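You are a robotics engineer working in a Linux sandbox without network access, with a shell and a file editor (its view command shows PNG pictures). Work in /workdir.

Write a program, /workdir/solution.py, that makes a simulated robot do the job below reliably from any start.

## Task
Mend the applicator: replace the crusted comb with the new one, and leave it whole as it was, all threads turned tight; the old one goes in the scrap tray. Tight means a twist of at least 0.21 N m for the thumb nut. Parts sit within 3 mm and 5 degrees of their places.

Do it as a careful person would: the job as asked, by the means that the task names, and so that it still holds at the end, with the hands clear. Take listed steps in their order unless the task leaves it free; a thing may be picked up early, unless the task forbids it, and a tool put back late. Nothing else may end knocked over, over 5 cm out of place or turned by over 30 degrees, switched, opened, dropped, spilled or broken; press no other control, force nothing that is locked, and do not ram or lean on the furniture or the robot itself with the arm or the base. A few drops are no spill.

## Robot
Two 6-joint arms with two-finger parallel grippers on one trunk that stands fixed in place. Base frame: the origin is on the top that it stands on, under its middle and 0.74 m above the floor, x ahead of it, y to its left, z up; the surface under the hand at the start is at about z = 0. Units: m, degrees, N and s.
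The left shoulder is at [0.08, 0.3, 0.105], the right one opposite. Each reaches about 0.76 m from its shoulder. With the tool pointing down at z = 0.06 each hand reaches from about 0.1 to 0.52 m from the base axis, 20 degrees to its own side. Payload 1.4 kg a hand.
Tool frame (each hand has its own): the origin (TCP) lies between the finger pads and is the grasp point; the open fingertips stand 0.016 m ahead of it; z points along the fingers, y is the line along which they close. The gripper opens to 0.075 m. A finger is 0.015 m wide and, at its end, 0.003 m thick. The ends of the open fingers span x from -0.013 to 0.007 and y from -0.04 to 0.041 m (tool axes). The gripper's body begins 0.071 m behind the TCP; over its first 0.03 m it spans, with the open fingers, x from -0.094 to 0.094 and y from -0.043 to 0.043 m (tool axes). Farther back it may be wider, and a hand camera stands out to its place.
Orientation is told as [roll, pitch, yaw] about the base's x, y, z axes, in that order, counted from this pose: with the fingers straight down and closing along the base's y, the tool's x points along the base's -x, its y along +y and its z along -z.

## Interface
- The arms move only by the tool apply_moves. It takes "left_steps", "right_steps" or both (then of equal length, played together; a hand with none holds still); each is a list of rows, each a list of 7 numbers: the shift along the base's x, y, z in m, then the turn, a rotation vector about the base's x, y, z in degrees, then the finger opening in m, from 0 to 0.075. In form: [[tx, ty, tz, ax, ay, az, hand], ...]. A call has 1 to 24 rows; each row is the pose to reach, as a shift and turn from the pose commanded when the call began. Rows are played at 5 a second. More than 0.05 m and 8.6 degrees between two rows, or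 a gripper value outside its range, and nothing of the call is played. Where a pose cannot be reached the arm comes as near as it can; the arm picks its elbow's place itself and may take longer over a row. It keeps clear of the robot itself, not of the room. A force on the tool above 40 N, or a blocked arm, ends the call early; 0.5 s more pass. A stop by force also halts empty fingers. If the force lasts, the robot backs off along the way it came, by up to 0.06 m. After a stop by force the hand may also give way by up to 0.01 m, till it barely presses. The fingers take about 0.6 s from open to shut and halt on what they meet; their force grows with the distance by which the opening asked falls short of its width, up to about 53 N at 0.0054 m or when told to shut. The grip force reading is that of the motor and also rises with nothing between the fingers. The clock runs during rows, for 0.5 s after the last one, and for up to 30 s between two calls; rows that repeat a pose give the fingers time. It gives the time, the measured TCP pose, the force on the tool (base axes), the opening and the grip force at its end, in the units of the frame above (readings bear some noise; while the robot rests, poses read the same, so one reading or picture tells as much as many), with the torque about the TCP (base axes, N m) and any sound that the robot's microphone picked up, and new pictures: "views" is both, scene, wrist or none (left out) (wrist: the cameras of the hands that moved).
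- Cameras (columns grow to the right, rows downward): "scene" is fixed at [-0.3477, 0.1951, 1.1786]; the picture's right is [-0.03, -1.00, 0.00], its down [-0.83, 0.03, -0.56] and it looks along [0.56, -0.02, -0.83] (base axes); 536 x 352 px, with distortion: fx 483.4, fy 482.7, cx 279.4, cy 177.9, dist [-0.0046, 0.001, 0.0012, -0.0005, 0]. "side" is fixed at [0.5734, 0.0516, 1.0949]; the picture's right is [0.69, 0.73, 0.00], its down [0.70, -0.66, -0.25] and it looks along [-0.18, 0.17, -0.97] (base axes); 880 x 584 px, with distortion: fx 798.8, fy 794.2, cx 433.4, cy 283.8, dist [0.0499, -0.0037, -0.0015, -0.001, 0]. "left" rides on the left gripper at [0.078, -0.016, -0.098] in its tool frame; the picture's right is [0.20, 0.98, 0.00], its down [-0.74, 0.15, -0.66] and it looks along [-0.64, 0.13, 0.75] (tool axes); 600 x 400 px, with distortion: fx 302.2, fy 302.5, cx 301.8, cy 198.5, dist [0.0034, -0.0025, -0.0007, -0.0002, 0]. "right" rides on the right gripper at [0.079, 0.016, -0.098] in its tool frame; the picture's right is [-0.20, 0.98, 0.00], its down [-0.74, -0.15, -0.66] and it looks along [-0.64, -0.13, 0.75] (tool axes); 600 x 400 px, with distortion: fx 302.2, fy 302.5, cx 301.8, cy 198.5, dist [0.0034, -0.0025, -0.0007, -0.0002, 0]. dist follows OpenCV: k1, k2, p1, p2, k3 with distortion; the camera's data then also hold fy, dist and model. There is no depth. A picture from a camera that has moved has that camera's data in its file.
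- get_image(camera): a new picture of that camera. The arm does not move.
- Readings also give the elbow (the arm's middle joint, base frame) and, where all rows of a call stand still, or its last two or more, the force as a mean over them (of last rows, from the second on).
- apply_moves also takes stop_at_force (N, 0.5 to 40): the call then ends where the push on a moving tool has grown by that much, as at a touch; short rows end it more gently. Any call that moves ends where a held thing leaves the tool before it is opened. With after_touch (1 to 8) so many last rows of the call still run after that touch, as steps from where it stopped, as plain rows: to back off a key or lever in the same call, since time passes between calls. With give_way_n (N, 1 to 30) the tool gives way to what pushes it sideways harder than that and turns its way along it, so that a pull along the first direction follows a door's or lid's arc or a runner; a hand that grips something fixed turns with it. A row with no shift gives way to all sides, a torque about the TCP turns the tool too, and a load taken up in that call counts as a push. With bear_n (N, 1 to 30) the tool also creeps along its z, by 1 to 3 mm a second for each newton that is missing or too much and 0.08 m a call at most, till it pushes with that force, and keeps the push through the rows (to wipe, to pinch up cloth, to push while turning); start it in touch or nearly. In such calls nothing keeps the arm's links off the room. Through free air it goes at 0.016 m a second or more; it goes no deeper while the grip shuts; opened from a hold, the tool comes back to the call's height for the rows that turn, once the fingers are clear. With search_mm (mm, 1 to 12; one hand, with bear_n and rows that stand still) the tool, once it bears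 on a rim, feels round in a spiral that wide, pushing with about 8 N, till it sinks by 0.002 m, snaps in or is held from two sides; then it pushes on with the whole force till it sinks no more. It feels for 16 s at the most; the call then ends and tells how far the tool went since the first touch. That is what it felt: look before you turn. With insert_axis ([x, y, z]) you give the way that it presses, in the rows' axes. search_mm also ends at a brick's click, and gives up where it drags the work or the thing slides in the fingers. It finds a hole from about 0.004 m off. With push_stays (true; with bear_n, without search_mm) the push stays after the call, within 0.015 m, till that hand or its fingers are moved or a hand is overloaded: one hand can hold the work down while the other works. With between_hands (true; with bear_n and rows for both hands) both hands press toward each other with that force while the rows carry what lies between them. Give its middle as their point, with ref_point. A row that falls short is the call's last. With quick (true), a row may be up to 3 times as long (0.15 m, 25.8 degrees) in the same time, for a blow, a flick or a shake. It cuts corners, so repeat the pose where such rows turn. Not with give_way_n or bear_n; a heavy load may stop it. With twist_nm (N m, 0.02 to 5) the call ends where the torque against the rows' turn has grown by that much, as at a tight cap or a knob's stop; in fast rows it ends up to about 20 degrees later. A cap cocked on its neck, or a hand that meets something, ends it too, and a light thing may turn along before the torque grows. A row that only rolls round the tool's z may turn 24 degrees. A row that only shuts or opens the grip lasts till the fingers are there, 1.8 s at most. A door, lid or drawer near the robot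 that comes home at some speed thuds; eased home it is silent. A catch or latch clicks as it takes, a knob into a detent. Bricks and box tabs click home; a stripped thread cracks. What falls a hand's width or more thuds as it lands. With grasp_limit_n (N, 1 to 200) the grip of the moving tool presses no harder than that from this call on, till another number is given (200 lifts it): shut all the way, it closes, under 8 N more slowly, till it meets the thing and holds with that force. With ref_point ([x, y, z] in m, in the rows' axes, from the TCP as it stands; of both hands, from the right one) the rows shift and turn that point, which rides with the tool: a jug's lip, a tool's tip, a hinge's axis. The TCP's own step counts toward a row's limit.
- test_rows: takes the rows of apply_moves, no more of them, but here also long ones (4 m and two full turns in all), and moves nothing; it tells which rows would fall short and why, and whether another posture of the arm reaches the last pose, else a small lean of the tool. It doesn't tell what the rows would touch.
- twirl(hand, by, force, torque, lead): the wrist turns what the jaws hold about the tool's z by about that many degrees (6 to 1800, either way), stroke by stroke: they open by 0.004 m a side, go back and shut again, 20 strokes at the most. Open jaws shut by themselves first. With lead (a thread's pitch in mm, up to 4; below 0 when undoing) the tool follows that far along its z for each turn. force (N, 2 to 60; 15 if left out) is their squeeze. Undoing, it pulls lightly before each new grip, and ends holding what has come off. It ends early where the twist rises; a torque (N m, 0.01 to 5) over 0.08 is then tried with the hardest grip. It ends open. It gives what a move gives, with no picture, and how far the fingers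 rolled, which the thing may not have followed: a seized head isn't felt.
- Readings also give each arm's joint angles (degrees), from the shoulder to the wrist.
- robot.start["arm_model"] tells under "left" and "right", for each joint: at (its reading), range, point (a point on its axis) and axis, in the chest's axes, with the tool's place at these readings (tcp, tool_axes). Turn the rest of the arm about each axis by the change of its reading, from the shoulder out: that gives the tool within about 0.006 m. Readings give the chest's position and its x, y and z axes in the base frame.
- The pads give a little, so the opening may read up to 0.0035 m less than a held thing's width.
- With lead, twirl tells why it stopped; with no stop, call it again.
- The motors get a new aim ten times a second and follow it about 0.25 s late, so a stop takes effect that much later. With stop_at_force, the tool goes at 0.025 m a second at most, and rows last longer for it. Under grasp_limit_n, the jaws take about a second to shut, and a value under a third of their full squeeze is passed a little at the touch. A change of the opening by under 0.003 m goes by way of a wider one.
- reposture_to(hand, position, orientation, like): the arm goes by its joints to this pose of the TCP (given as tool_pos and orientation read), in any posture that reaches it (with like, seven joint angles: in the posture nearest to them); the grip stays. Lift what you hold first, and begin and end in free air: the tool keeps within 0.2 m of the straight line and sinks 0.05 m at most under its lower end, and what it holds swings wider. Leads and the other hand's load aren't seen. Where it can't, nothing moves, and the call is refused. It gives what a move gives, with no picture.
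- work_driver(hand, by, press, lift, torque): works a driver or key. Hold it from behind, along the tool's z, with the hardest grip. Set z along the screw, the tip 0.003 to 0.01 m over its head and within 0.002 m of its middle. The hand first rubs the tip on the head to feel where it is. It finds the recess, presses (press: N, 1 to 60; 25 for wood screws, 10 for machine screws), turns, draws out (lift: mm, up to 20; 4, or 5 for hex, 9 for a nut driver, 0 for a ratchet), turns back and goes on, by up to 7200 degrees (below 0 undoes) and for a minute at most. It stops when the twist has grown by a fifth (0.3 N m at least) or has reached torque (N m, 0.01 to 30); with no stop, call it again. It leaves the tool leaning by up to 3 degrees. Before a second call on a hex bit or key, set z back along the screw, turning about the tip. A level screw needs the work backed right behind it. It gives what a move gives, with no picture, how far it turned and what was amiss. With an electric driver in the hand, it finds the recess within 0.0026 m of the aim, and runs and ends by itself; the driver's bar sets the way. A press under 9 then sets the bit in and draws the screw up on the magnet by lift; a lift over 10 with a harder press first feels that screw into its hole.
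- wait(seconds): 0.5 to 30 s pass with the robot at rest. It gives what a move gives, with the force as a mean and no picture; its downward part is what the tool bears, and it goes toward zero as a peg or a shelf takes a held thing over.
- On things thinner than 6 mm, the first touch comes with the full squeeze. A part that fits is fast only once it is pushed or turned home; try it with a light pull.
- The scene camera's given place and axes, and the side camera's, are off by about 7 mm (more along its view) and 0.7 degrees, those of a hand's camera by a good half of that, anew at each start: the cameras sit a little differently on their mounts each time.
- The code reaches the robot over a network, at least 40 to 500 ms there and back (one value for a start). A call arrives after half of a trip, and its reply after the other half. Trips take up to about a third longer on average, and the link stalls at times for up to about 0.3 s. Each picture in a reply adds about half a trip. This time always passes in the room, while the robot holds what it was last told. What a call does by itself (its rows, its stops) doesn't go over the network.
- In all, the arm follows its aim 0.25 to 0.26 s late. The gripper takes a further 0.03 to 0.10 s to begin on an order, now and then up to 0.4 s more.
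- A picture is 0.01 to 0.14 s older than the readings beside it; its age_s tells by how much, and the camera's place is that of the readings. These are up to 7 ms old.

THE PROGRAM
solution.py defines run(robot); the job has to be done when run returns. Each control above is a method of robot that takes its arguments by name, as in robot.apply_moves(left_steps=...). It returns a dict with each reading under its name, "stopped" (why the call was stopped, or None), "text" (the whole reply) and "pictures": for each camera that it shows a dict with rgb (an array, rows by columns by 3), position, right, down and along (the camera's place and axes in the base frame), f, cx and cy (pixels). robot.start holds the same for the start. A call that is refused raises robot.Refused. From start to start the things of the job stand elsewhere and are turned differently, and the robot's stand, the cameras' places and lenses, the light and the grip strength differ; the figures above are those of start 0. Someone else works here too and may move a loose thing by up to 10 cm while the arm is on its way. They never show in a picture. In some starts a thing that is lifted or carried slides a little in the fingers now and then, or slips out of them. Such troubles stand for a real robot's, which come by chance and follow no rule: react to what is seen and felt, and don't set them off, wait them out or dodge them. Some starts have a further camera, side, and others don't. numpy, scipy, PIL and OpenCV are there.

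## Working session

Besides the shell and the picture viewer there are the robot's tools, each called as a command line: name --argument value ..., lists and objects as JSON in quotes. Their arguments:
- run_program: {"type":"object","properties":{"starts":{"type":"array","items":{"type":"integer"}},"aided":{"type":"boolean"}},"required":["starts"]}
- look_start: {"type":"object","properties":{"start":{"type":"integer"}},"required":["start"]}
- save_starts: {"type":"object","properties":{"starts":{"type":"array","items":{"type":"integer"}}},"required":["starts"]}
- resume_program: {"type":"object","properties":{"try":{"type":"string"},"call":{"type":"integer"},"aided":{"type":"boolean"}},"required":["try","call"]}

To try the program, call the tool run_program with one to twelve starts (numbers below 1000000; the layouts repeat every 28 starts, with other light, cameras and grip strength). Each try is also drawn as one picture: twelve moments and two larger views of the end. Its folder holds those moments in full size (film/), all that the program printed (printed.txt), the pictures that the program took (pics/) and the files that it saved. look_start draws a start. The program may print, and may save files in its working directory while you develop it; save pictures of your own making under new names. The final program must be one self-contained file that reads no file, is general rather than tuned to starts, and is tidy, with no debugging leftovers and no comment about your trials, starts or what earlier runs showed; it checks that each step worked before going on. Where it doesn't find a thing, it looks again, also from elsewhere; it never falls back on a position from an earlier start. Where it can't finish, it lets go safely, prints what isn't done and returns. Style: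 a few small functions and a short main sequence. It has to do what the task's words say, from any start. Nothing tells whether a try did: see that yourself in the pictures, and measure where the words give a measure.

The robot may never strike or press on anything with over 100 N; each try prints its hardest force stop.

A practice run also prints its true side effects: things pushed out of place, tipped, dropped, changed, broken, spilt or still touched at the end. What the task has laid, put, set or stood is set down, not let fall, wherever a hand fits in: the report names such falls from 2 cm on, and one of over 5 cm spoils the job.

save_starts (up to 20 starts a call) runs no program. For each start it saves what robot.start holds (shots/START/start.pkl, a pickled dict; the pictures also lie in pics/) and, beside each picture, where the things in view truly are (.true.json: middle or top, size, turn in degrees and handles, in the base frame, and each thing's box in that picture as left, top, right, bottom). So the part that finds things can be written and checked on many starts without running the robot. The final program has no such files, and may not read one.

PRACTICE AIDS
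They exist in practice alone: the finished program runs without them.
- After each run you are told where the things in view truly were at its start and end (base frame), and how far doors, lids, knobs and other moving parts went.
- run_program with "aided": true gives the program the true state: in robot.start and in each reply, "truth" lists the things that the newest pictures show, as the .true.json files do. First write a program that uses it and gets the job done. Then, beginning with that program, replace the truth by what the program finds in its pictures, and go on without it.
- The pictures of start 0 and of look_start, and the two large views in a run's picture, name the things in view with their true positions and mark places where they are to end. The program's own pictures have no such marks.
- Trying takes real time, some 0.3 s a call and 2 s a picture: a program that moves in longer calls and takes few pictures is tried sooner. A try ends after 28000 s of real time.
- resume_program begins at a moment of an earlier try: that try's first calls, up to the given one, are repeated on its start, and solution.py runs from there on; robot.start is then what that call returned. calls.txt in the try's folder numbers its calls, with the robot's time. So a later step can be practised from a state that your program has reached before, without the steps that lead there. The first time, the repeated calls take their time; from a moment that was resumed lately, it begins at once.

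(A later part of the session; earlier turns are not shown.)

```bash
cd /workdir && cat src/b_arm.py src/c_job.py
```

```text
# ---------------------------------------------------------------- arms

WIDE, LIMB, REACH = 75, 42, 620  # the gripper's full opening; the radius of the arm's links; how far it gets


class Arm:
    """One arm. It truly stands where its joints, each off by an unknown angle, put it, give or take some slop."""
    JOINTS, SLOP = [0, 1, 3, 4, 5, 6], [3, 3, 4, .5, .5, .5]
    FINGER_SPHERES = ((3, 1.5, 13.5, 2.5), (-6, 1.5, 12.5, 2.5), (2, 2.5, 4, 4), (-13, 2.5, 3, 4), (0, 3, -11, 6),
                      (-12, 3, -12, 6), (-24, 3, -12, 6), (-25, 6, -48, 26))

    def __init__(self, robot, side, belief):
        self.robot, self.side, self.belief, self.held, self.opening = robot, side, belief, None, WIDE
        self.mirror = np.array([1, 1 if side == 'left' else -1, 1])
        model, chest = robot.start['arm_model'][side], pose(1000 * np.array(robot.start['chest position']))
        chest[:3, :3] = np.transpose(robot.start['chest axes'])
        self.home, limits, pivots, axes = (np.array(model[k])[self.JOINTS] for k in ('at', 'range', 'point', 'axis'))
        self.low, self.high = limits[:, 0] + [3, 3, 26, 2, 3, 6], limits[:, 1] - [3, 3, 10, 2, 3, 6]
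        self.pivots, self.axes = moved(chest, 1000 * pivots), axes @ chest[:3, :3].T
        self.tool = chest @ pose(1000 * np.array(model['tcp']),
                                 Rotation.from_matrix(np.transpose(model['tool_axes'])).as_rotvec(degrees=True))
        self.levers = np.radians(np.cross(self.axes, self.tool[:3, 3] - self.pivots))
        self.offsets, self.slop = belief.add([.4, .7, .7, 2.5, 2.5, 2.5]), belief.add(self.SLOP)
        self.note(robot.start)
        self.aim = self.seen_at = self.read
        self.camera = Thing(belief, 'camera').put(self, inv(self.read) @ View(robot.start['pictures'][side]).pose,
                                                  [2.5, 2.5, 5, .3, .3, .3])
        outline = [line(a, b, 2) for finger in self.fingers(WIDE) for a, b in zip(finger, finger[1:])]
        self.jaws = Thing(belief, 'fingers', Shape(edges=outline)).put(self, pose(), 0)
        self.parked = self.raised(40, 230, -40)

    def note(self, reply):
        self.reply, self.width, self.torque = reply, 1000 * reply[self.side + '_opening'], reply[self.side + '_moment'][2]
        turn = Rotation.from_euler('xyz', reply[self.side + '_orientation'], degrees=True).as_rotvec(degrees=True)
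        self.read = pose(1000 * np.array(reply[self.side + '_tool_pos']), turn) @ DOWN
        self.q = np.array(reply[self.side + '_joint angles'])[self.JOINTS]
        slopes = self.slopes(self.q)
        self.q += np.linalg.solve(slopes @ slopes.T + .1 * np.eye(6), slopes @ gap(self.read, self.reading(self.q)))

    def links(self, q):
        turns = pose(self.pivots, self.axes * (q - self.home)[..., None]) @ pose(-self.pivots)
        return np.stack(list(accumulate(np.moveaxis(turns, -3, 0), np.matmul)), -3)

    def reading(self, q):
        return self.links(q)[..., -1, :, :] @ self.tool

    def slopes(self, q):
        links = self.links(q)
        axes = (links[..., :3, :3] @ self.axes[..., None])[..., 0]
        levers = (links[..., -1:, :, :] @ self.tool)[..., :3, 3] - moved(links, self.pivots[:, None])[..., 0, :]
        return np.concatenate([np.radians(np.cross(axes, levers)), axes], -1)

    def pose(self, state=None, q=None):
        """The tool's true pose."""
        state = self.belief.mean if state is None else state
        offsets, slop = state[..., self.offsets], state[..., self.slop]
        tool = self.reading((self.q if q is None else q) + offsets)
        return pose(slop[..., :3] - offsets @ self.levers) @ tool @ pose(turn=slop[..., 3:])

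    def solve(self, goals):
        """Joint angles for these true poses. Where one is out of reach, the tool leans to get there."""
        def bearing(T):
            return np.degrees(np.arctan2(T[..., 1, 3] - self.pivots[0, 1], T[..., 0, 3] - self.pivots[0, 0]))
        swing = bearing(goals) - bearing(self.tool)
        q = np.zeros(swing.shape + (6,)) + self.home
        q[..., 0] += swing * self.axes[0, 2]
        q[..., 5] = (q[..., 5] + (yaw_of(goals) - yaw_of(self.tool) - swing) * np.sign(self.axes[5, 2]) + 180) % 360 - 180
        weights = np.array([1, 1, 1, .4, .4, 3])
        for _ in range(14):
            q = q.clip(self.low, self.high)
            slopes, miss = self.slopes(q) * weights, gap(goals, self.pose(q=q)) * weights
            for _ in range(3):
                step = np.linalg.solve(slopes @ slopes.swapaxes(-1, -2) + .01 * np.eye(6), slopes @ miss[..., None])[..., 0]
                slopes = slopes * ~((q <= self.low) & (step < 0) | (q >= self.high) & (step > 0))[..., None]
            q = q + step / (abs(step).max(-1, keepdims=True) / 20).clip(1)
        return q.clip(self.low, self.high)

    def raised(self, bearing, reach, yaw):
        """Joint angles that hold the hand high over the table; the angles count outward."""
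        bearing, yaw = bearing * self.mirror[1], yaw * self.mirror[1]
        return self.solve(flat(*self.pivots[0, :2], yaw=bearing) @ flat(reach, 0, 230, yaw - bearing) @ DOWN)

    def fingers(self, opening):
        return [(finger + [0, sign * opening / 2, 0]) * self.mirror for finger, sign in zip(FINGERS, (-1, 1))]

    def spheres(self, q, opening, load=None):
        """Centres and radii of spheres that cover the arm beyond its shoulder, the hand and its load."""
        pivots = moved(self.links(q), self.pivots[:, None])[..., 0, :]
        limbs = np.stack([np.interp([1.6, 2, 2.3, 2.6, 3, 4, 5], range(6), row) for row in np.eye(6)], 1) @ pivots
        hand = [(78, -16 * self.mirror[1], -105, 28), *grid((-70, -20), (-42, 0, 42), [-98], [30]),
                *((x, sign * (opening / 2 + y), z, r) for sign in (-1, 1) for x, y, z, r in self.FINGER_SPHERES)]
        if load:
            hand += [(*point, 1) for point in moved(load.local(), load.shape.points[::16])]
        hand = np.array(hand)
        return np.concatenate([limbs, moved(self.pose(q=q), hand[:, :3])], -2), np.r_[[LIMB] * 7, hand[:, 3]]

    def view(self, picture=None):
        """A picture from the hand's camera, with the hand itself masked out."""
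        view = View(picture or self.robot.get_image(camera=self.side)['pictures'][self.side])
        way, self.seen_at = gap(self.read, self.seen_at), self.read
        self.belief.loosen(self.slop, (.5 + norm(way) / 120) * np.array([1, 1, 1, .25, .25, .25]))
        if self.width > WIDE - 1:
            EdgeFit(view, self.camera, [self.jaws], []).apply()
        hand = np.zeros_like(view.open)
        hand[int(.79 * len(hand)):] = 1
        for finger in self.fingers(self.width):
            cv2.fillPoly(hand, [np.int32(view.pixels(moved(inv(self.camera.local()), finger)))], 1)
        view.open[cv2.dilate(hand, np.ones((11, 11))) > 0] = 0
        view.pose = self.camera.pose()
        return view

    def send(self, call, aims, openings):
        rows = np.c_[gap(aims, self.aim), openings] / [1000, 1000, 1000, 1, 1, 1, 1000]
        try:
            return call(**{self.side + '_steps': rows.tolist()})
        except self.robot.Refused as refusal:
            raise Failed(f'a move was refused: {refusal}')

    def may_take(self, q, opening=WIDE):
        """Whether the robot, by its own measure, keeps clear of its body with the arm at these joint angles."""
        verdict = self.send(self.robot.test_rows, self.reading(np.linspace(self.q, q, 10)), [opening] * 10)['text']
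        return "robot's body" not in verdict or 'last pose' not in verdict

    def play(self, aims, openings=None):
        """Goes through these poses, given as they will be read."""
        openings = np.broadcast_to(self.opening if openings is None else openings, len(aims))
        for part in np.array_split(np.arange(len(aims)), -(-len(aims) // 24)):
            self.note(self.send(self.robot.apply_moves, np.array(aims)[part], openings[part]))
            self.aim, self.opening = aims[part[-1]], openings[part[-1]]
            if self.reply['stopped'] or any(key.startswith(self.side + ' hand') for key in self.reply):
                self.aim = self.read
                raise Failed(self.reply['stopped'] or 'the arm fell short')

    def follow(self, path, pace=30, opening=None):
        """Goes along a path of joint angles, by about this many mm a row."""
        fine = np.stack([np.interp(np.linspace(0, len(path) - 1, 2000), range(len(path)), q) for q in np.transpose(path)], 1)
        aims = self.reading(fine)
        aims = nudged(aims, np.linspace(gap(self.aim, aims[0]), 0, len(aims)))
        steps = gap(aims[1:], aims[:-1])
        rows = np.cumsum(np.maximum(norm(steps[:, :3], axis=1) / pace, norm(steps[:, 3:], axis=1) / 7.5) + 1e-9)
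        ends = np.linspace(0, rows[-1], int(rows[-1]) + 2)[1:]
        self.play(aims[1 + np.searchsorted(rows, ends).clip(None, len(rows) - 1)], opening)

    def slide(self, goal, pace=15, opening=None):
        """Goes straight to a true pose."""
        way = np.linspace(0, gap(goal, self.pose()), 5)[1:]
        self.follow([self.q, *self.solve(nudged(self.pose(), way))], pace, opening)

    def rise(self, height, pace=15):
        self.slide(flat(z=height) @ self.pose(), pace)

    def allow_for(self, miss):
        """From now on, leads every aim by most of what the arm has just missed one by."""
        self.aim = nudged(self.aim, .6 * miss.clip(-4, 4))

    def settle(self, goal, within=1.5):
        """Goes to a true pose, and makes up for what friction and load leave over."""
        self.slide(goal)
        for _ in range(5):
            miss = gap(self.read, self.reading(self.solve(goal)))
            if norm(miss * [1, 1, .5, .5, .5, 1]) < within:
                return
            self.allow_for(miss)
            self.slide(goal)

    def grip(self, opening):
        self.play([self.aim], opening)


# ---------------------------------------------------------------- the bench

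# How unsure a pose is, along and about the thing's own axes.
SPOTTED, LAID, SEATED = [9, 9, .2, .2, .2, 6], [4, 4, .2, .2, .2, 3], [.8, .8, .1, .1, .05, .5]
THREADED, IN_HAND = [.3, .3, 2, .3, .3, 0], np.array([3, 1, 3, 1.5, 3, 1])
TUMBLED, ASKEW = [6, 6, 6, 10, 8, 6], [2, 2, 2, 3, 3, 2]

# The y and z where a part is pinched and its width there; and the turns that leave it looking the same.
GRIPS = {COMB: (29, 16, 10), BAR: (0, 12, 26), NUT: (0, 12.5, 29.5)}
TWINS = {COMB: flat(yaw=[0]), BAR: flat(yaw=[0, 180]), NUT: flat(yaw=range(0, 360, 15))}


class Bench:
    """The things and the arms: finding, looking, and getting about without touching anything."""

    def __init__(self, robot):
        self.robot, self.belief = robot, Belief()
        thing = partial(Thing, self.belief)
        self.arms = [Arm(robot, side, self.belief) for side in ('left', 'right')]
        self.worker = self.busy = self.arms[0]
        self.body, self.fitting = thing('applicator', BODY), thing('fitting', FITTING, 'brass')
        self.old = thing('crusted comb', COMB, 'grey', flat(z=COMB_SEAT))
        self.new = thing('new comb', COMB, 'orange', flat(z=COMB_SEAT))
        self.bar = thing('clamp bar', BAR, 'dark', flat(z=BAR_SEAT))
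        self.nuts = [thing(name, NUT, 'brass', flat(x, 0, THREAD_END)) for name, x in zip(('first nut', 'second nut'), STUDS)]
        self.tray, self.leaflet = thing('scrap tray', TRAY, 'red'), thing('leaflet', LEAFLET, 'white')
        feet = [[(x - a, y - b, 0), (x + a, y + b, top)] for x, y, _ in (arm.pivots[0] for arm in self.arms)
                for a, b, top in ((38, 102, 8), (42, 42, 150))]
        self.stand = thing('robot', Shape(feet, [(0, 0, 0, 45, 48), (-10, 0, 45, 900, 36)])).put(None, pose(), 0)
        self.things = [self.body, self.fitting, self.old, self.new, self.bar, *self.nuts, self.tray, self.leaflet, self.stand]
        self.earlier_camera = thing('camera')
        self.frames = {arm: arm.view(robot.start['pictures'][arm.side]) for arm in self.arms}
        self.fixed = [name for name in robot.start['pictures'] if name not in ('left', 'right')]
        self.views = [View(robot.start['pictures'][name]) for name in self.fixed]

    def standing(self, *but):
        return [t for t in self.things if t.rest is not None and t.parent not in self.arms and t not in but]

    def assembly(self):
        return [t for t in self.standing() if self.body in (t, t.parent)]

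    def group(self, thing):
        return self.assembly() if thing in self.assembly() else [thing]

    def distance(self, points, *but):
        return np.min([t.shape.distance(moved(inv(t.pose()), points)) for t in self.standing(*but)], 0)

    # ------------------------------------------------------------ getting about

    def clearance(self, arm, centres, radii, *but):
        """The room around each of the arm's spheres. The other arm makes way if it is out."""
        other = self.arms[self.arms[0] is arm]
        others, their_radii = other.spheres(other.parked if other is self.busy else other.q, WIDE)
        between = (cdist(centres.reshape(-1, 3), others) - their_radii).min(-1).reshape(centres.shape[:-1])
        shoulder = np.where(radii < LIMB, norm(centres[..., :2] - arm.pivots[0, :2], axis=-1) - 50, np.inf)
        return np.min([self.distance(centres, *but), between - 28, shoulder, centres[..., 2]], 0) - radii

    def effort(self, arm, goals, opening, *but):
        """How awkward these tool poses are for the arm; infinite where it cannot take them."""
        lean, efforts = 180 - tilt_of(goals), np.full(goals.shape[:-2], np.inf)
        steep = lean < 47
        if steep.any():
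            q = arm.solve(goals[steep])
            centres, radii = arm.spheres(q, opening)
            room = (self.clearance(arm, centres, radii + 12 * (radii == LIMB), *but) * np.where(radii < 8, 8, 1)).min(-1)
            cramp = (1 - np.minimum(q - arm.low, arm.high - q) / [9, 9, 15, 3, 9, 15]).clip(0).sum(-1)
            effort = (30 - room).clip(0) ** 2 / 11 + 8 * cramp + lean[steep] + abs(q - arm.q).max(-1) / 15
            efforts[steep] = np.where((room > 3) & (abs(gap(goals[steep], arm.pose(q=q))).max(-1) < .5), effort, np.inf)
        return efforts + 60 * (arm is not self.worker)

    def travel(self, arm, goal, opening=WIDE):
        """Goes to these joint angles by a way that keeps clear of everything. A loaded hand stays shut."""
        if arm is not self.busy:
            self.travel(self.busy, self.busy.parked)
        self.busy, opening = arm, 0 if arm.held else opening
        shares, best = np.linspace(0, 1, 25)[:, None], np.zeros((1, 3, 6))
        straight, bends = arm.q + shares * (goal - arm.q), np.sin(np.pi * shares ** [.5, 1, 2])
        for spread, enough in zip((0, 14, 8, 5, 3, 40, 25, 14, 8, 5), [25] * 4 + [14] * 6):
            tries = np.r_[best, best + RANDOM.normal(0, spread, (30 * (spread > 0), 3, 6)) * [.4, 1, 1, .5, .1, .4]]
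            paths = (straight + bends @ tries).clip(np.minimum(arm.low, arm.q), np.maximum(arm.high, arm.q))
            centres, radii = arm.spheres(paths, max(arm.width, opening), arm.held)
            room = self.clearance(arm, centres, radii).min(-1)
            length = norm(np.diff(centres, axis=1), axis=-1).max(-1)
            pick = (length * (1 + ((30 - room[:, 1:]).clip(0) / 8) ** 3)).sum(1).argmin()
            best, room = tries[[pick]], room[pick]
            if room.min() > min(enough, room[0] - 1, room[-1] - 1):
                break
        if room.min() < min(3, room[0] - 3, room[-1] - 3):
            raise Failed('there is no clear way for the arm')
        arm.follow(paths[pick], 20 if arm.held else 30, opening)

    # ------------------------------------------------------------ measuring

    def fit(self, view, camera, things):
        blockers = [t for t in self.things if t.rest is not None and t not in (self.leaflet, self.stand)]
        return EdgeFit(view, camera, things, blockers)

    @staticmethod
    def holds(arm, thing):
        return -4 < arm.width - GRIPS[thing.shape][2] < 2.5

    def look(self, arm, thing=None):
        """Measures what the hand holds, and the thing. Fails if either is not where it was."""
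        view, held = arm.view(), arm.held
        if held and not self.holds(arm, held):
            raise Failed(f'the {held.name} is not in the hand')
        for doubt in (IN_HAND, 3 * IN_HAND) if held else ():
            if self.fit(view, arm.camera, [held.put(arm, held.local(), doubt)]).apply():
                break
        if thing:
            for part in self.group(thing):
                if part.parent:
                    part.put(part.parent, part.rest, part.doubt)
                elif part is not self.body:
                    self.belief.loosen(part.slot, part.doubt)
            seen = self.fit(view, arm.camera, self.group(thing)).apply()
            view.pose = arm.camera.pose()
            if thing is not self.body and not (seen and self.shows(view, arm, thing)):
                raise Failed(f'the {thing.name} is not where it was')
        return view

    def shows(self, view, arm, thing):
        """Whether the thing's own edges are where they should be, and its colour as well if that is a plain one."""
        colour = view.share_of(thing.colour, moved(thing.pose(), thing.shape.marks[0][2]))
        plain = thing.parent is None and thing in (self.new, self.bar)
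        return self.fit(view, arm.camera, [thing]).share() > .3 and (colour > .6 or not plain)

    def viewpoint(self, thing, heights=(135, 175), away_from=None):
        """The arm and the joint angles that show most of the thing."""
        place, choices = thing.pose(), []
        back, height, yaw = grid((0, .15, .3), heights, range(0, 360, 20)).T
        for arm in self.arms:
            x, y = (place[:2, 3] + back[:, None] * (arm.pivots[0, :2] - place[:2, 3])).T
            q = arm.solve(flat(x, y, height, yaw + RANDOM.uniform(0, 20)) @ DOWN)
            cameras, frame = arm.pose(q=q) @ arm.camera.local(), self.frames[arm]
            points = moved(inv(cameras) @ place, thing.shape.marks[-1][2])
            merit = (frame.open[frame.index(frame.pixels(points))].mean(1) - points[..., 2].mean(1) / 600
                     - (25 - self.clearance(arm, *arm.spheres(q, WIDE)).min(-1)).clip(0) / 15 - .6 * (arm is not self.worker))
            merit -= .5 * self.blind(cameras, thing) + (55 - q[:, 2]).clip(0) / 20
            if away_from:
                merit += norm((cameras - away_from.pose)[:, :3, 3], axis=1).clip(0, 130) / 300
            choices += zip(-merit, repeat(arm), q)
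        for _, arm, q in sorted(choices, key=itemgetter(0))[:40]:
            if arm.may_take(q):
                return arm, q
        raise Failed(f'no hand can get a view of the {thing.name}')

    def inspect(self, *things):
        arm, q = self.viewpoint(things[0])
        self.travel(arm, q)
        for thing in things:
            self.look(arm, thing)

    # ------------------------------------------------------------ finding

    def hidden(self, points, eye, *but):
        return np.any([t.hides(points, eye) for t in self.standing(*but)], 0)

    def blind(self, cameras, thing):
        return self.hidden(cameras[..., :3, 3], thing.middle() + [0, 0, 5], *self.group(thing))

    def sift(self, view, thing):
        """Plays down the thing's colour wherever the picture shows the robot, the leaflet, or something else like it."""
        eye, far = view.pose[:3, 3], view.far_points(4)
        weights, margin = np.ones(far.shape[:2]), norm(eye - self.body.middle()) / 60
        for other in self.standing(thing):
            if other is self.body and thing in (self.bar, self.old):
                weights[other.hides(far, eye, margin)] = .55
            elif other.colour == thing.colour or other in (self.leaflet, self.stand):
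                weights[other.hides(far, eye, margin)] = 0
            else:
                weights[other.hides(far, eye)] = 1
        limbs = [(*centre[:2], centre[2] - r, centre[2] + r, r) for arm in self.arms
                 for centre, r in zip(*arm.spheres(arm.q, WIDE)) if norm(centre - eye) > 200]
        weights[Shape(rods=limbs).hides(far, eye, margin)] = 0
        view.colours[thing.colour] *= cv2.resize(weights, view.open.shape[::-1])

    def spot(self, thing, views, fallen=False):
        """The likeness and the pose of the thing's likeliest place, by its colours in all these pictures."""
        def possible(points):
            borne = np.minimum(points[..., 2], self.distance(points, thing, self.leaflet)) < 40
            near = np.any([norm(points - arm.pivots[0], axis=-1) < REACH for arm in self.arms], 0)
            return (self.distance(points, *self.group(thing), self.tray) > 2) & (borne & near | (not fallen))

        def scores(poses):
            likeness = np.mean([view.likeness(thing, poses) for view in views], 0)
            marks = moved(poses, points)
            return likeness * possible(marks.mean(-2)) * (marks[..., 2].min(-1) > -5)
        for view in views * fallen:
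            self.sift(view, thing)
        eye, (colour, _, points) = views[0].pose[:3, 3], thing.shape.marks[0]
        cells = np.mgrid[-50:900:4., -650:750:4., :70 * fallen + 1:33].reshape(3, -1).T + [0, 0, points[:, 2].mean()]
        cells = cells[views[0].colour_at(thing.colour if colour == 'own' else colour, cells) > .5]
        cells = cells[possible(cells) & ~self.hidden(cells, eye, *self.group(thing), self.tray)]
        if not len(cells):
            return 0, None
        tries = flat(yaw=RANDOM.uniform(0, 360, 6000))
        tries[:, :3, 3] = RANDOM.choice(cells, 6000) - moved(tries, RANDOM.choice(points, 6000)[:, None])[:, 0]
        tries[:, 2, 3] *= fallen
        tries = tries[np.argsort(-scores(tries))[:40]]
        for spread in (14, 14, 10, 10, 7, 7, 4, 4, 2)[::2 - fallen]:
            steps = RANDOM.normal(0, spread, (40, 40, 6)) * [1, 1, fallen, 0, .4 * fallen, .6]
            steps[:, :2] = [[0] * 6, [0] * 5 + [180]]
            near = tries[:, None] @ pose(steps[..., :3], steps[..., 3:])
            likeness = scores(near)
            tries = near[range(40), likeness.argmax(1)]
        return likeness.max(), tries[likeness.max(1).argmax()]

    def sightings(self, thing, views, least, fallen=False):
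        found = sorted((self.spot(thing, [view], fallen) for view in views), key=itemgetter(0), reverse=True)
        return [place for likeness, place in found if likeness > least]

    def surveys(self):
        """Fresh pictures, each time with the arm somewhere else."""
        for stand in ((40, 230, -40), (-25, 220, -25), (-55, 250, -55), (15, 220, 15), (0, 300, -90)):
            with suppress(Failed):
                self.travel(self.worker, self.worker.raised(*stand))
            yield [self.worker.view(), *(View(self.robot.get_image(camera=name)['pictures'][name]) for name in self.fixed)]

    def make_out(self, thing, guesses, doubt, pictures):
        """Takes the guess at the thing's pose that fits best to these views and cameras. False if none does."""
        before, outcomes = self.belief.state(), []
        for guess in guesses:
            self.belief.restore(before)
            things = self.group(thing.put(None, guess, doubt))
            merits = [self.fit(*picture, things).apply() for picture in pictures]
            outcomes.append((sum(merits) * all(merits), guess, self.belief.state()))
        merit, thing.rest, after = max(outcomes, key=itemgetter(0))
        self.belief.restore(after if merit else before)
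        return merit > 0

    def recognise(self, thing, least, fallen):
        """Looks for the thing from above its supposed place; if it may have fallen, from two sides."""
        arm, q = self.viewpoint(thing)
        self.travel(arm, q)
        views = [arm.view()]
        likeness, place = self.spot(thing, views, fallen)
        if fallen and likeness > least - .1:
            views = []
            for _ in range(2):
                arm, q = self.viewpoint(thing.put(None, place, TUMBLED), (75, 105, 135, 175), *views)
                self.travel(arm, q)
                views.append(self.look(arm, self.body))
            likeness, place = self.spot(thing, views, fallen)
        cameras = [self.earlier_camera.put(None, views[0].pose, [2, 2, 2, .7, .7, .7]), arm.camera][-len(views):]
        turns = pose(thing.shape.middle) @ (ATTITUDES if thing.shape is NUT else TWINS[BAR]) @ pose(-thing.shape.middle)
        return likeness > least and self.make_out(thing, place @ turns, TUMBLED if fallen else SPOTTED, list(zip(views, cameras)))

    def find(self, thing, fallen=False):
        """Looks where the thing was, then wherever it is spotted from afar; each round asks for less likeness."""
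        former = [] if thing.rest is None else [thing.pose()]
        rounds = chain([former], (self.sightings(thing, views, .35, fallen) for views in self.surveys()), [former])
        for least, places in zip(np.linspace(.66 if fallen else .3, .3, 7), rounds):
            for place in places:
                with suppress(Failed):
                    if self.recognise(thing.put(None, place, SPOTTED), least, fallen):
                        return
        raise Failed(f'the {thing.name} was not found')

    def survey(self):
        """Spots the leaflet, which is only in the way, and finds the tray, the applicator and the new comb."""
        for views in self.surveys():
            self.views += views
            for thing in (self.leaflet, self.body, self.tray, self.new):
                for place in self.sightings(thing, self.views, .5)[:1]:
                    thing.put(None, place, SPOTTED)
            if self.body.rest is not None and self.leaflet.rest is not None:
                break
        if self.body.rest is None:
            raise Failed('the applicator was not found')
        self.fitting.put(self.body, pose((0, 0, 30), (-90, 0, 0)), [.2, .5, .5, 0, 0, 0])
        for part in (self.old, self.bar):
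            part.put(self.body, part.seat, SEATED)
        for nut, x in zip(self.nuts, STUDS):
            nut.put(self.body, flat(x, 0, NUT_SEAT), .2)
        for thing in (self.tray, self.body, self.new):
            self.find(thing)
```

```bash
cd /workdir && cat src/d_steps.py src/e_main.py; cat pure.sh build.sh
```

```text
# ---------------------------------------------------------------- the steps

PINCH = 8  # how far ahead of the tool's origin the fingers pinch
HOVER = 50  # how far over a part the hand stops to look
OVER_RIB = 96  # the height from which the fingers clear the comb's rib
TIGHT, TIGHT_ENOUGH = .42, .3  # N m: the twist to aim for, and the least that surely is over the 0.21 asked
PROBES = [(0, 0)] * 3 + [(1.7 * np.cos(a), 1.7 * np.sin(a)) for a in np.radians([0, 120, 240, 60, 180, 300])]


class Job(Bench):
    """Taking parts, putting them down, and turning the nuts."""

    def __init__(self, robot):
        super().__init__(robot)
        self.shunned, self.tight, self.mishaps = [], [], 0

    # ------------------------------------------------------------ choosing

    def grasps(self, thing, plain):
        """Tool poses in the part's axes, and a cost for each. A plain grasp is upright and keeps a hole in view."""
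        if plain:
            options = [0 if thing.shape is NUT else 20], [0], [0]
        elif thing.shape is NUT:
            options = [0], range(-180, 180, 10), (0, 4, 7)
        else:
            options = range(-60, 61, 20), range(-32, 33, 8), [0]
        along, lean, short, yaw = grid(*options, (0, 180)).T
        grasps = flat(0, *GRIPS[thing.shape][:2], yaw) @ flat(-along) @ pitched(lean) @ flat(z=PINCH + short) @ DOWN
        return grasps, abs(along - 5) / 2 + 7 * short

    def gape(self, thing):
        return GRIPS[thing.shape][2] + (14 if thing.doubt is LAID or thing.shape is COMB else 9)

    def table_places(self, thing):
        """Poses on bare table near the applicator, and a cost for each. A nut is stood as upright as it can be."""
        cells = np.moveaxis(np.mgrid[-800:1100:8., -800:1100:8., :1], 0, -1)[:, :, 0]
        bare = np.max([view.colour_at('table', cells) for view in self.views], 0)
        bearing, reach, yaw = RANDOM.uniform([-95, 150, 0], [95, 560, 360], (20000, 3)).T
        places = flat(*self.worker.pivots[0, :2], yaw=bearing) @ flat(reach, yaw=yaw)
        under = moved(places, np.vstack([marks for _, _, marks in thing.shape.marks])) - cells[0, 0]
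        under = tuple(np.rint(under[..., :2] / 8).astype(int).T)
        room = self.distance(cells + [0, 0, 8], thing)[under].min(0)
        costs = abs(reach - 290) / 8 + (45 - room).clip(0) + 300 * (1 - bare[under].mean(0))
        costs += norm((places - thing.pose())[:, :3, 3], axis=1) / 10 + (abs(inv(self.body.pose()) @ places)[:, 1, 3] - 220).clip(0)
        costs += sum((100 - norm(places[:, :3, 3] - spot, axis=1)).clip(0) for spot in self.shunned)
        best = np.argsort(costs + 1000 * (room < 10))[(np.arange(150) ** 1.35).astype(int)]
        best = best[room[best] >= 10]
        if thing in (self.bar, self.new):
            grasps, gape = self.grasps(thing, True)[0], self.gape(thing)
            later = self.effort(self.worker, self.body.pose() @ thing.seat @ grasps, gape, thing, *self.assembly())
            costs[best] += (later + self.effort(self.worker, places[best, None] @ grasps, gape, thing)).min(1).clip(0, 300)
        tilts = np.array([0, -20, 20, -45, 45, -90, 90, -105, 105, 180] if thing.shape is NUT else [0])
        tilts = tilts[abs(tilts) < tilt_of(thing.pose()) + 10]
        return (thing.shape.grounded(places[best, None] @ pitched(tilts)).reshape(-1, 4, 4),
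                (costs[best, None] + 3 * abs(tilts)).ravel())

    def tray_places(self, thing):
        x, y, yaw = grid((-10, 0, 10), (-10, 0, 10), (0, 180)).T
        return self.tray.pose() @ flat(x, y, TRAY_FLOOR, yaw) @ flat(y=-thing.shape.middle[1]), abs(x) + abs(y)

    def plan(self, thing, places, costs=0, mounting=False):
        """The easiest arm, grasp and place for moving the part; None if there is none."""
        grasps, fuss = self.grasps(thing, mounting)
        twins, gape, choices = TWINS[NUT if thing.shape is NUT else COMB], self.gape(thing), []
        goals = thing.pose() @ twins[:, None] @ grasps
        fuss = fuss + RANDOM.uniform(0, 8 * self.mishaps, goals.shape[:2])
        for arm in [self.worker] if mounting else self.arms:
            taking = fuss + self.effort(arm, goals, gape, *self.group(thing)) + 60 * self.blind(goals @ arm.camera.local(), thing)
            for j in np.argsort(taking.min(0))[:40 * (len(places) > 0)]:
                if taking[:, j].min() < min(map(itemgetter(0), choices), default=np.inf) + 50:
                    putting = costs + self.effort(arm, places @ grasps[j], gape, thing, *self.assembly() * mounting)
                    choices += zip(taking[:, j] + putting.min(), repeat(arm), twins @ grasps[j], places[putting.argmin()] @ inv(twins))
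        for effort, arm, grasp, place in sorted(choices, key=itemgetter(0))[:80]:
            if effort < np.inf and all(arm.may_take(q, gape) for q in arm.solve(flat(z=[0, HOVER]) @ thing.pose() @ grasp)):
                return arm, grasp, place

    def plan_mounting(self, thing):
        return self.plan(thing, self.body.pose() @ thing.seat @ TWINS[NUT if thing.shape is NUT else COMB], mounting=True)

    # ------------------------------------------------------------ carrying

    def reach_for(self, arm, thing, grasp):
        """Brings the open fingers around the part, and looks at each stage whether it is still there."""
        self.travel(arm, arm.solve(flat(z=HOVER) @ thing.pose() @ grasp), self.gape(thing))
        for height in (22, 0, 0):
            self.look(arm, thing)
            arm.settle(flat(z=height) @ thing.pose() @ grasp)

    def take(self, arm, thing):
        arm.grip(0)
        if not self.holds(arm, thing):
            raise Failed(f'the fingers missed the {thing.name}')
        arm.held = thing.put(arm, inv(arm.pose()) @ thing.pose(), IN_HAND)
        arm.rise(np.clip(STUD_TOP + 20 - thing.pose()[2, 3], 15, 45), 8)
        self.look(arm)

    def release(self, arm, parent, rest, doubt):
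        thing, arm.held = arm.held.put(parent, rest, doubt), None
        arm.grip(self.gape(thing))
        arm.rise(45)

    def set_down(self, arm, place):
        """Lays the held part on the table or in the tray, if the place looks free from just above it."""
        thing = arm.held
        self.travel(arm, arm.solve(flat(z=45) @ place @ inv(thing.local())))
        view = self.look(arm)
        ground = moved(flat(*place[:2, 3], 0, yaw_of(place)), thing.shape.marks[1][2] * [1, 1, 0])
        ground = ground[~thing.hides(ground, view.pose[:3, 3], 4)]
        if view.share_of('red' if self.in_tray(place[:3, 3]) else 'table', ground) < .6:
            self.shunned.append(place[:3, 3])
            raise Failed(f'the place for the {thing.name} is not free')
        arm.slide(flat(z=-3) @ place @ inv(thing.local()), 7)
        if moved(thing.pose(), thing.shape.points)[:, 2].min() > 12:
            self.shunned.append(place[:3, 3])
            raise Failed(f'the {thing.name} did not come down')
        self.release(arm, None, flat(*(thing.pose() - place)[:2, 3]) @ place, LAID)
        if tilt_of(place) > 5:
            return self.find_again(thing)
        self.look(arm, thing)

    def lay_aside(self, arm):
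        places, costs = self.table_places(arm.held)
        costs = costs + self.effort(arm, places @ inv(arm.held.local()), self.gape(arm.held))
        if not np.isfinite(costs).any():
            raise Failed(f'there is no place for the {arm.held.name}')
        self.set_down(arm, places[costs.argmin()])

    def carry(self, thing, choice=None):
        """Moves the part as planned, or else to a handy place on the table."""
        choice = choice or self.plan(thing, *self.table_places(thing))
        if not choice:
            raise Failed(f'no hand can get at the {thing.name}')
        arm, grasp, place = choice
        self.reach_for(arm, thing, grasp)
        self.take(arm, thing)
        self.set_down(arm, place)

    def lower_on_studs(self, arm, seat):
        """Lines the held part's holes up with the studs and lowers it to this pose on the body."""
        thing = arm.held

        def tool(x, y, z):
            return self.body.pose() @ flat(x, y, z - seat[2, 3]) @ seat @ inv(thing.local())

        def press(x, y, z, pace):
            arm.slide(tool(x, y, z), pace)
            self.look(arm, self.body)
            return (inv(self.body.pose()) @ thing.pose())[2, 3]
        self.travel(arm, arm.solve(tool(0, -18 - thing.shape.points[:, 1].max(), STUD_TOP + 14)))
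        self.look(arm, self.body)
        arm.settle(tool(0, 0, STUD_TOP + 11))
        self.look(arm, self.body)
        for x, y in PROBES:
            arm.slide(tool(x, y, STUD_TOP + 8), 5)
            if press(x, y, STUD_TOP - 9, 2) < STUD_TOP - 2.5 and press(x, y, seat[2, 3] - 5, 4) < seat[2, 3] + 2.3:
                return
            arm.allow_for(gap(arm.pose(), tool(x, y, STUD_TOP)) * [1, 1, 0, 0, 0, 1])
        raise Failed(f'the {thing.name} does not go on the studs')

    # ------------------------------------------------------------ turning the nuts

    def reach_for_nut(self, arm, nut, way):
        """Brings the fingers around the nut; gives the hand's yaws for its longest stroke (way 1: anticlockwise)."""
        for rows in (10, 8, 6, 4):
            yaws = np.arange(0, 360, 5)[:, None] + way * 23 * np.arange(rows + 1)
            effort = self.effort(arm, self.body.pose() @ flat(nut.seat[0, 3], 0, 100, yaws) @ DOWN, 40, *self.assembly()).sum(1)
            if effort.min() < np.inf:
                self.reach_for(arm, nut, flat(0, 0, self.nut_grasp(nut) - nut.rest[2, 3], yaws[effort.argmin(), 0]) @ DOWN)
                return yaws[effort.argmin()]
        raise Failed(f'there is no room to turn the {nut.name}')

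    @staticmethod
    def nut_grasp(nut):
        return max(nut.rest[2, 3] + GRIPS[NUT][1] + PINCH, OVER_RIB)

    def rolls(self, arm, nut, yaws, lead=PITCH):
        """Aims that follow the nut along its thread while the hand rolls through these yaws, and hardly shifts."""
        heights = self.nut_grasp(nut) + lead * (yaws - yaws[0]) / 360
        aims = arm.reading(arm.solve(self.body.pose() @ flat(nut.seat[0, 3], 0, heights, yaws) @ DOWN))
        middle, shifts = len(yaws) // 2, aims[:, :3, 3] - aims[:, :3, 3].mean(0)
        aims[:, :3, :3] = (aims[middle] @ flat(yaw=yaws[middle] - yaws))[:, :3, :3]
        aims[:, :3, 3] -= shifts * (1 - 1.8 / max(1.8, *norm(np.diff(shifts, axis=0), axis=1)))
        return aims

    def wind_back(self, arm, nut, aims):
        """Lets go of the nut and rolls back along these aims to the first."""
        now = norm(gap(aims, arm.aim)[:, 3:], axis=1).argmin()
        arm.play([arm.aim, nudged(arm.aim, gap(aims[now], arm.aim) / 2), *aims[now::-1]], self.gape(nut))
        arm.allow_for(gap(arm.read, aims[0]) * [0, 0, 1, 0, 0, 0])

    @staticmethod
    def resists(arm, aims, friction):
        """Rolls through these aims. A nut that does not follow takes a twist, or pushes the hand aside."""
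        with suppress(Failed):
            arm.play(aims)
            return arm.torque > friction + .08 or norm(gap(arm.read, arm.aim)[:2]) > 4.5
        return True

    def stroke(self, arm, nut, yaws, squeeze, lead=PITCH, wary=False):
        """Turns the nut through these yaws. A wary stroke goes bit by bit, and tells if the nut began to resist."""
        aims = self.rolls(arm, nut, yaws, lead)
        self.wind_back(arm, nut, aims)
        friction = max(-arm.torque, .08)
        arm.play(aims[[0, 0, 0]], [arm.opening] * 2 + [GRIPS[NUT][2] - squeeze])
        if not wary:
            arm.play(aims[1:])
        elif any(self.resists(arm, part, friction) for part in np.array_split(aims[1:], len(aims) // 2)):
            return True
        if not self.holds(arm, nut):
            raise Failed(f'the fingers missed the {nut.name}')
        height = np.clip(nut.rest[2, 3] + PITCH * (yaws[-1] - yaws[0]) / 360, NUT_SEAT, THREAD_END)
        nut.put(self.body, flat(nut.seat[0, 3], 0, height), THREADED)

    def unscrew(self, arm, nut):
        """Turns the nut until a light pull takes it along, and lifts it off."""
        yaws = self.reach_for_nut(arm, nut, 1)
        for count in range(int(12 * 360 / np.ptp(yaws))):
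            self.stroke(arm, nut, yaws, 12 if count < 2 else 5)
            if nut.rest[2, 3] == THREAD_END:
                aim, height = arm.aim, arm.read[2, 3]
                arm.rise(14, 5)
                if arm.read[2, 3] > height + 4:
                    nut.put(self.body, flat(z=arm.read[2, 3] - height) @ nut.rest, THREADED)
                    return self.take(arm, nut)
                arm.play([aim])
        raise Failed(f'the {nut.name} does not come off')

    def twist(self, arm, nut, yaws):
        """Turns the nut by small steps with the hardest grip. Gives the twist that it took, beyond the wrist's friction."""
        self.wind_back(arm, nut, self.rolls(arm, nut, yaws))
        aims, twists = self.rolls(arm, nut, yaws[0] - 4 * np.arange(1, 18)), []
        arm.play(aims[[0, 1, 2, 2, 2]])
        friction = max(arm.torque, 0)
        arm.grip(0)
        for aim in aims[3:]:
            arm.play([aim] * 3)
            twists.append(arm.torque - friction)
            if twists[-1] > TIGHT or len(twists) > 3 and max(twists) < .12:
                break
        return max(twists) * self.holds(arm, nut)

    def screw_down(self, arm, nut):
        """Runs the nut down till it resists, turns it tight, and checks that it lies on the bar."""
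        yaws = self.reach_for_nut(arm, nut, -1)
        for _ in range(int(10 * 360 / np.ptp(yaws))):
            lead = 3 * PITCH if nut.rest[2, 3] > THREAD_END - 2 else PITCH
            if self.stroke(arm, nut, yaws, 4.5, lead, wary=True) and self.twist(arm, nut, yaws) > TIGHT_ENOUGH:
                arm.grip(self.gape(nut))
                arm.rise(30)
                self.look(arm, nut.put(self.body, flat(nut.seat[0, 3], 0, NUT_SEAT), THREADED))
                if nut.local()[2, 3] < NUT_SEAT + 3:
                    return self.tight.append(nut)
                break
        raise Failed(f'the {nut.name} does not run down its thread')

    # ------------------------------------------------------------ mishaps

    def in_tray(self, points):
        return (abs(moved(inv(self.tray.pose()), np.atleast_2d(points))[:, :2]) < TRAY.points[:, :2].max(0)).all()

    def find_again(self, thing):
        """Finds a part that fell or was moved, and notes whether it lies on its studs, flat, or askew."""
        def apart(a, b):
            return norm(moved(a, thing.shape.points) - moved(b, thing.shape.points), axis=-1).max(-1)
        former = flat(*thing.pose()[:2, 3], 0, yaw_of(thing.pose()))
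        self.find(thing.put(None, former, TUMBLED), fallen=True)
        twins = thing.pose() @ TWINS[thing.shape]
        place = twins[norm(gap(twins, former)[:, 3:], axis=1).argmin()]
        level = flat(*place[:2, 3], TRAY_FLOOR * self.in_tray(place[:3, 3]), yaw_of(place))
        seat = self.body.pose() @ thing.seat
        if thing.shape is NUT and norm(thing.middle() - seat[:3, 3] - [0, 0, 7]) < 13:
            height = np.clip(thing.middle()[2] - NUT.middle[2], NUT_SEAT, THREAD_END)
            thing.put(self.body, flat(thing.seat[0, 3], 0, height), THREADED)
        elif apart(twins, seat).min() < 5:
            thing.put(self.body, thing.seat, SEATED)
        elif apart(place, level) < 7:
            thing.put(None, level, LAID)
        else:
            grounded = thing.shape.grounded(place)
            thing.put(None, grounded if (place - grounded)[2, 3] < 3.5 else place, ASKEW)

    def free_hand(self):
        """Lays aside what the hand still holds, or else opens it, and takes it up out of the way."""
        arm = self.busy
        if arm.held and not self.holds(arm, arm.held):
            arm.held.put(None, arm.held.pose(), TUMBLED)
            arm.held = None
        if not arm.held:
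            arm.grip(min(arm.width + 9, WIDE))
        arm.rise(np.clip(135 - arm.pose()[2, 3], 1, 50), 8)
        if arm.held:
            self.look(arm)
            self.lay_aside(arm)

    def start_afresh(self, thing, known):
        """Goes back to what was known before a mishap, and finds what may have moved."""
        former = thing.pose()
        self.belief.restore(known)
        for arm in self.arms:
            self.belief.loosen(arm.slop, Arm.SLOP)
        thing.put(None, former, TUMBLED)
        if thing is self.old:
            self.find(self.tray)
        self.find_again(thing)

    def see_to(self, step, thing):
        """Repeats a step till it tells that it is done. After a mishap it first finds the part again."""
        mishap, self.mishaps, known = None, 0, self.belief.state()
        for _ in range(14):
            try:
                if mishap:
                    self.free_hand()
                    self.start_afresh(thing, known)
                    mishap = None
                if step(thing):
                    return
            except Failed as failure:
                mishap, self.mishaps = failure, self.mishaps + 1
        raise mishap or Failed(f'the {thing.name} cannot be brought to its place')

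    # ------------------------------------------------------------ steps: each gets one move further, or tells that it is done

    def lay_ready(self, thing):
        return self.plan_mounting(thing) or self.carry(thing)

    def take_off(self, thing):
        if thing.parent is self.body and thing.shape is NUT:
            self.unscrew(self.worker, thing)
            return self.lay_aside(self.worker)
        if thing.doubt is LAID and not self.in_tray(thing.middle()):
            return True
        self.carry(thing)

    def scrap(self, thing):
        if thing.parent is None and self.in_tray(thing.middle()):
            self.inspect(self.tray, thing)
            if self.in_tray(moved(thing.pose(), thing.shape.points)):
                return True
        self.carry(thing, self.plan(thing, *self.tray_places(thing)))

    def put_on(self, thing):
        if thing.parent is self.body:
            if thing.shape is NUT and thing not in self.tight:
                return self.screw_down(self.worker, thing)
            self.inspect(self.body, thing)
            return True
        choice = self.plan_mounting(thing)
        if not choice:
            return self.carry(thing)
        arm, grasp, seat = choice
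        seat = inv(self.body.pose()) @ seat
        self.reach_for(arm, thing, grasp)
        self.take(arm, thing)
        self.lower_on_studs(arm, seat)
        self.release(arm, self.body, thing.seat, THREADED if thing.shape is NUT else SEATED)

    def withdraw(self):
        with suppress(Failed):
            self.free_hand()
        with suppress(Failed):
            self.travel(self.busy, self.busy.parked)


def run(robot):
    job = Job(robot)
    steps = [(job.lay_ready, job.new), *((job.take_off, part) for part in (*job.nuts, job.bar)), (job.scrap, job.old),
             *((job.put_on, part) for part in (job.new, job.bar, *job.nuts[::-1]))]
    try:
        job.survey()
        while steps:
            job.see_to(*steps[0])
            del steps[0]
    except Failed as failure:
        print(f'Stopped: {failure}. Not done:', ', '.join(f'{part.name}: {step.__name__}' for step, part in steps))
    job.withdraw()
#!/bin/bash
cd /workdir; cat src/a_core.py src/b_arm.py src/c_job.py src/d_steps.py src/e_main.py > solution.py; python -c "import solution"
#!/bin/bash
# usage: build.sh dev/xN.py [checkpoint]
cd /workdir; (cat src/a_core.py src/b_arm.py src/c_job.py src/d_steps.py dev/tail.py; echo "RESUME = '$2'"; cat dev/head.py $1) > solution.py
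```

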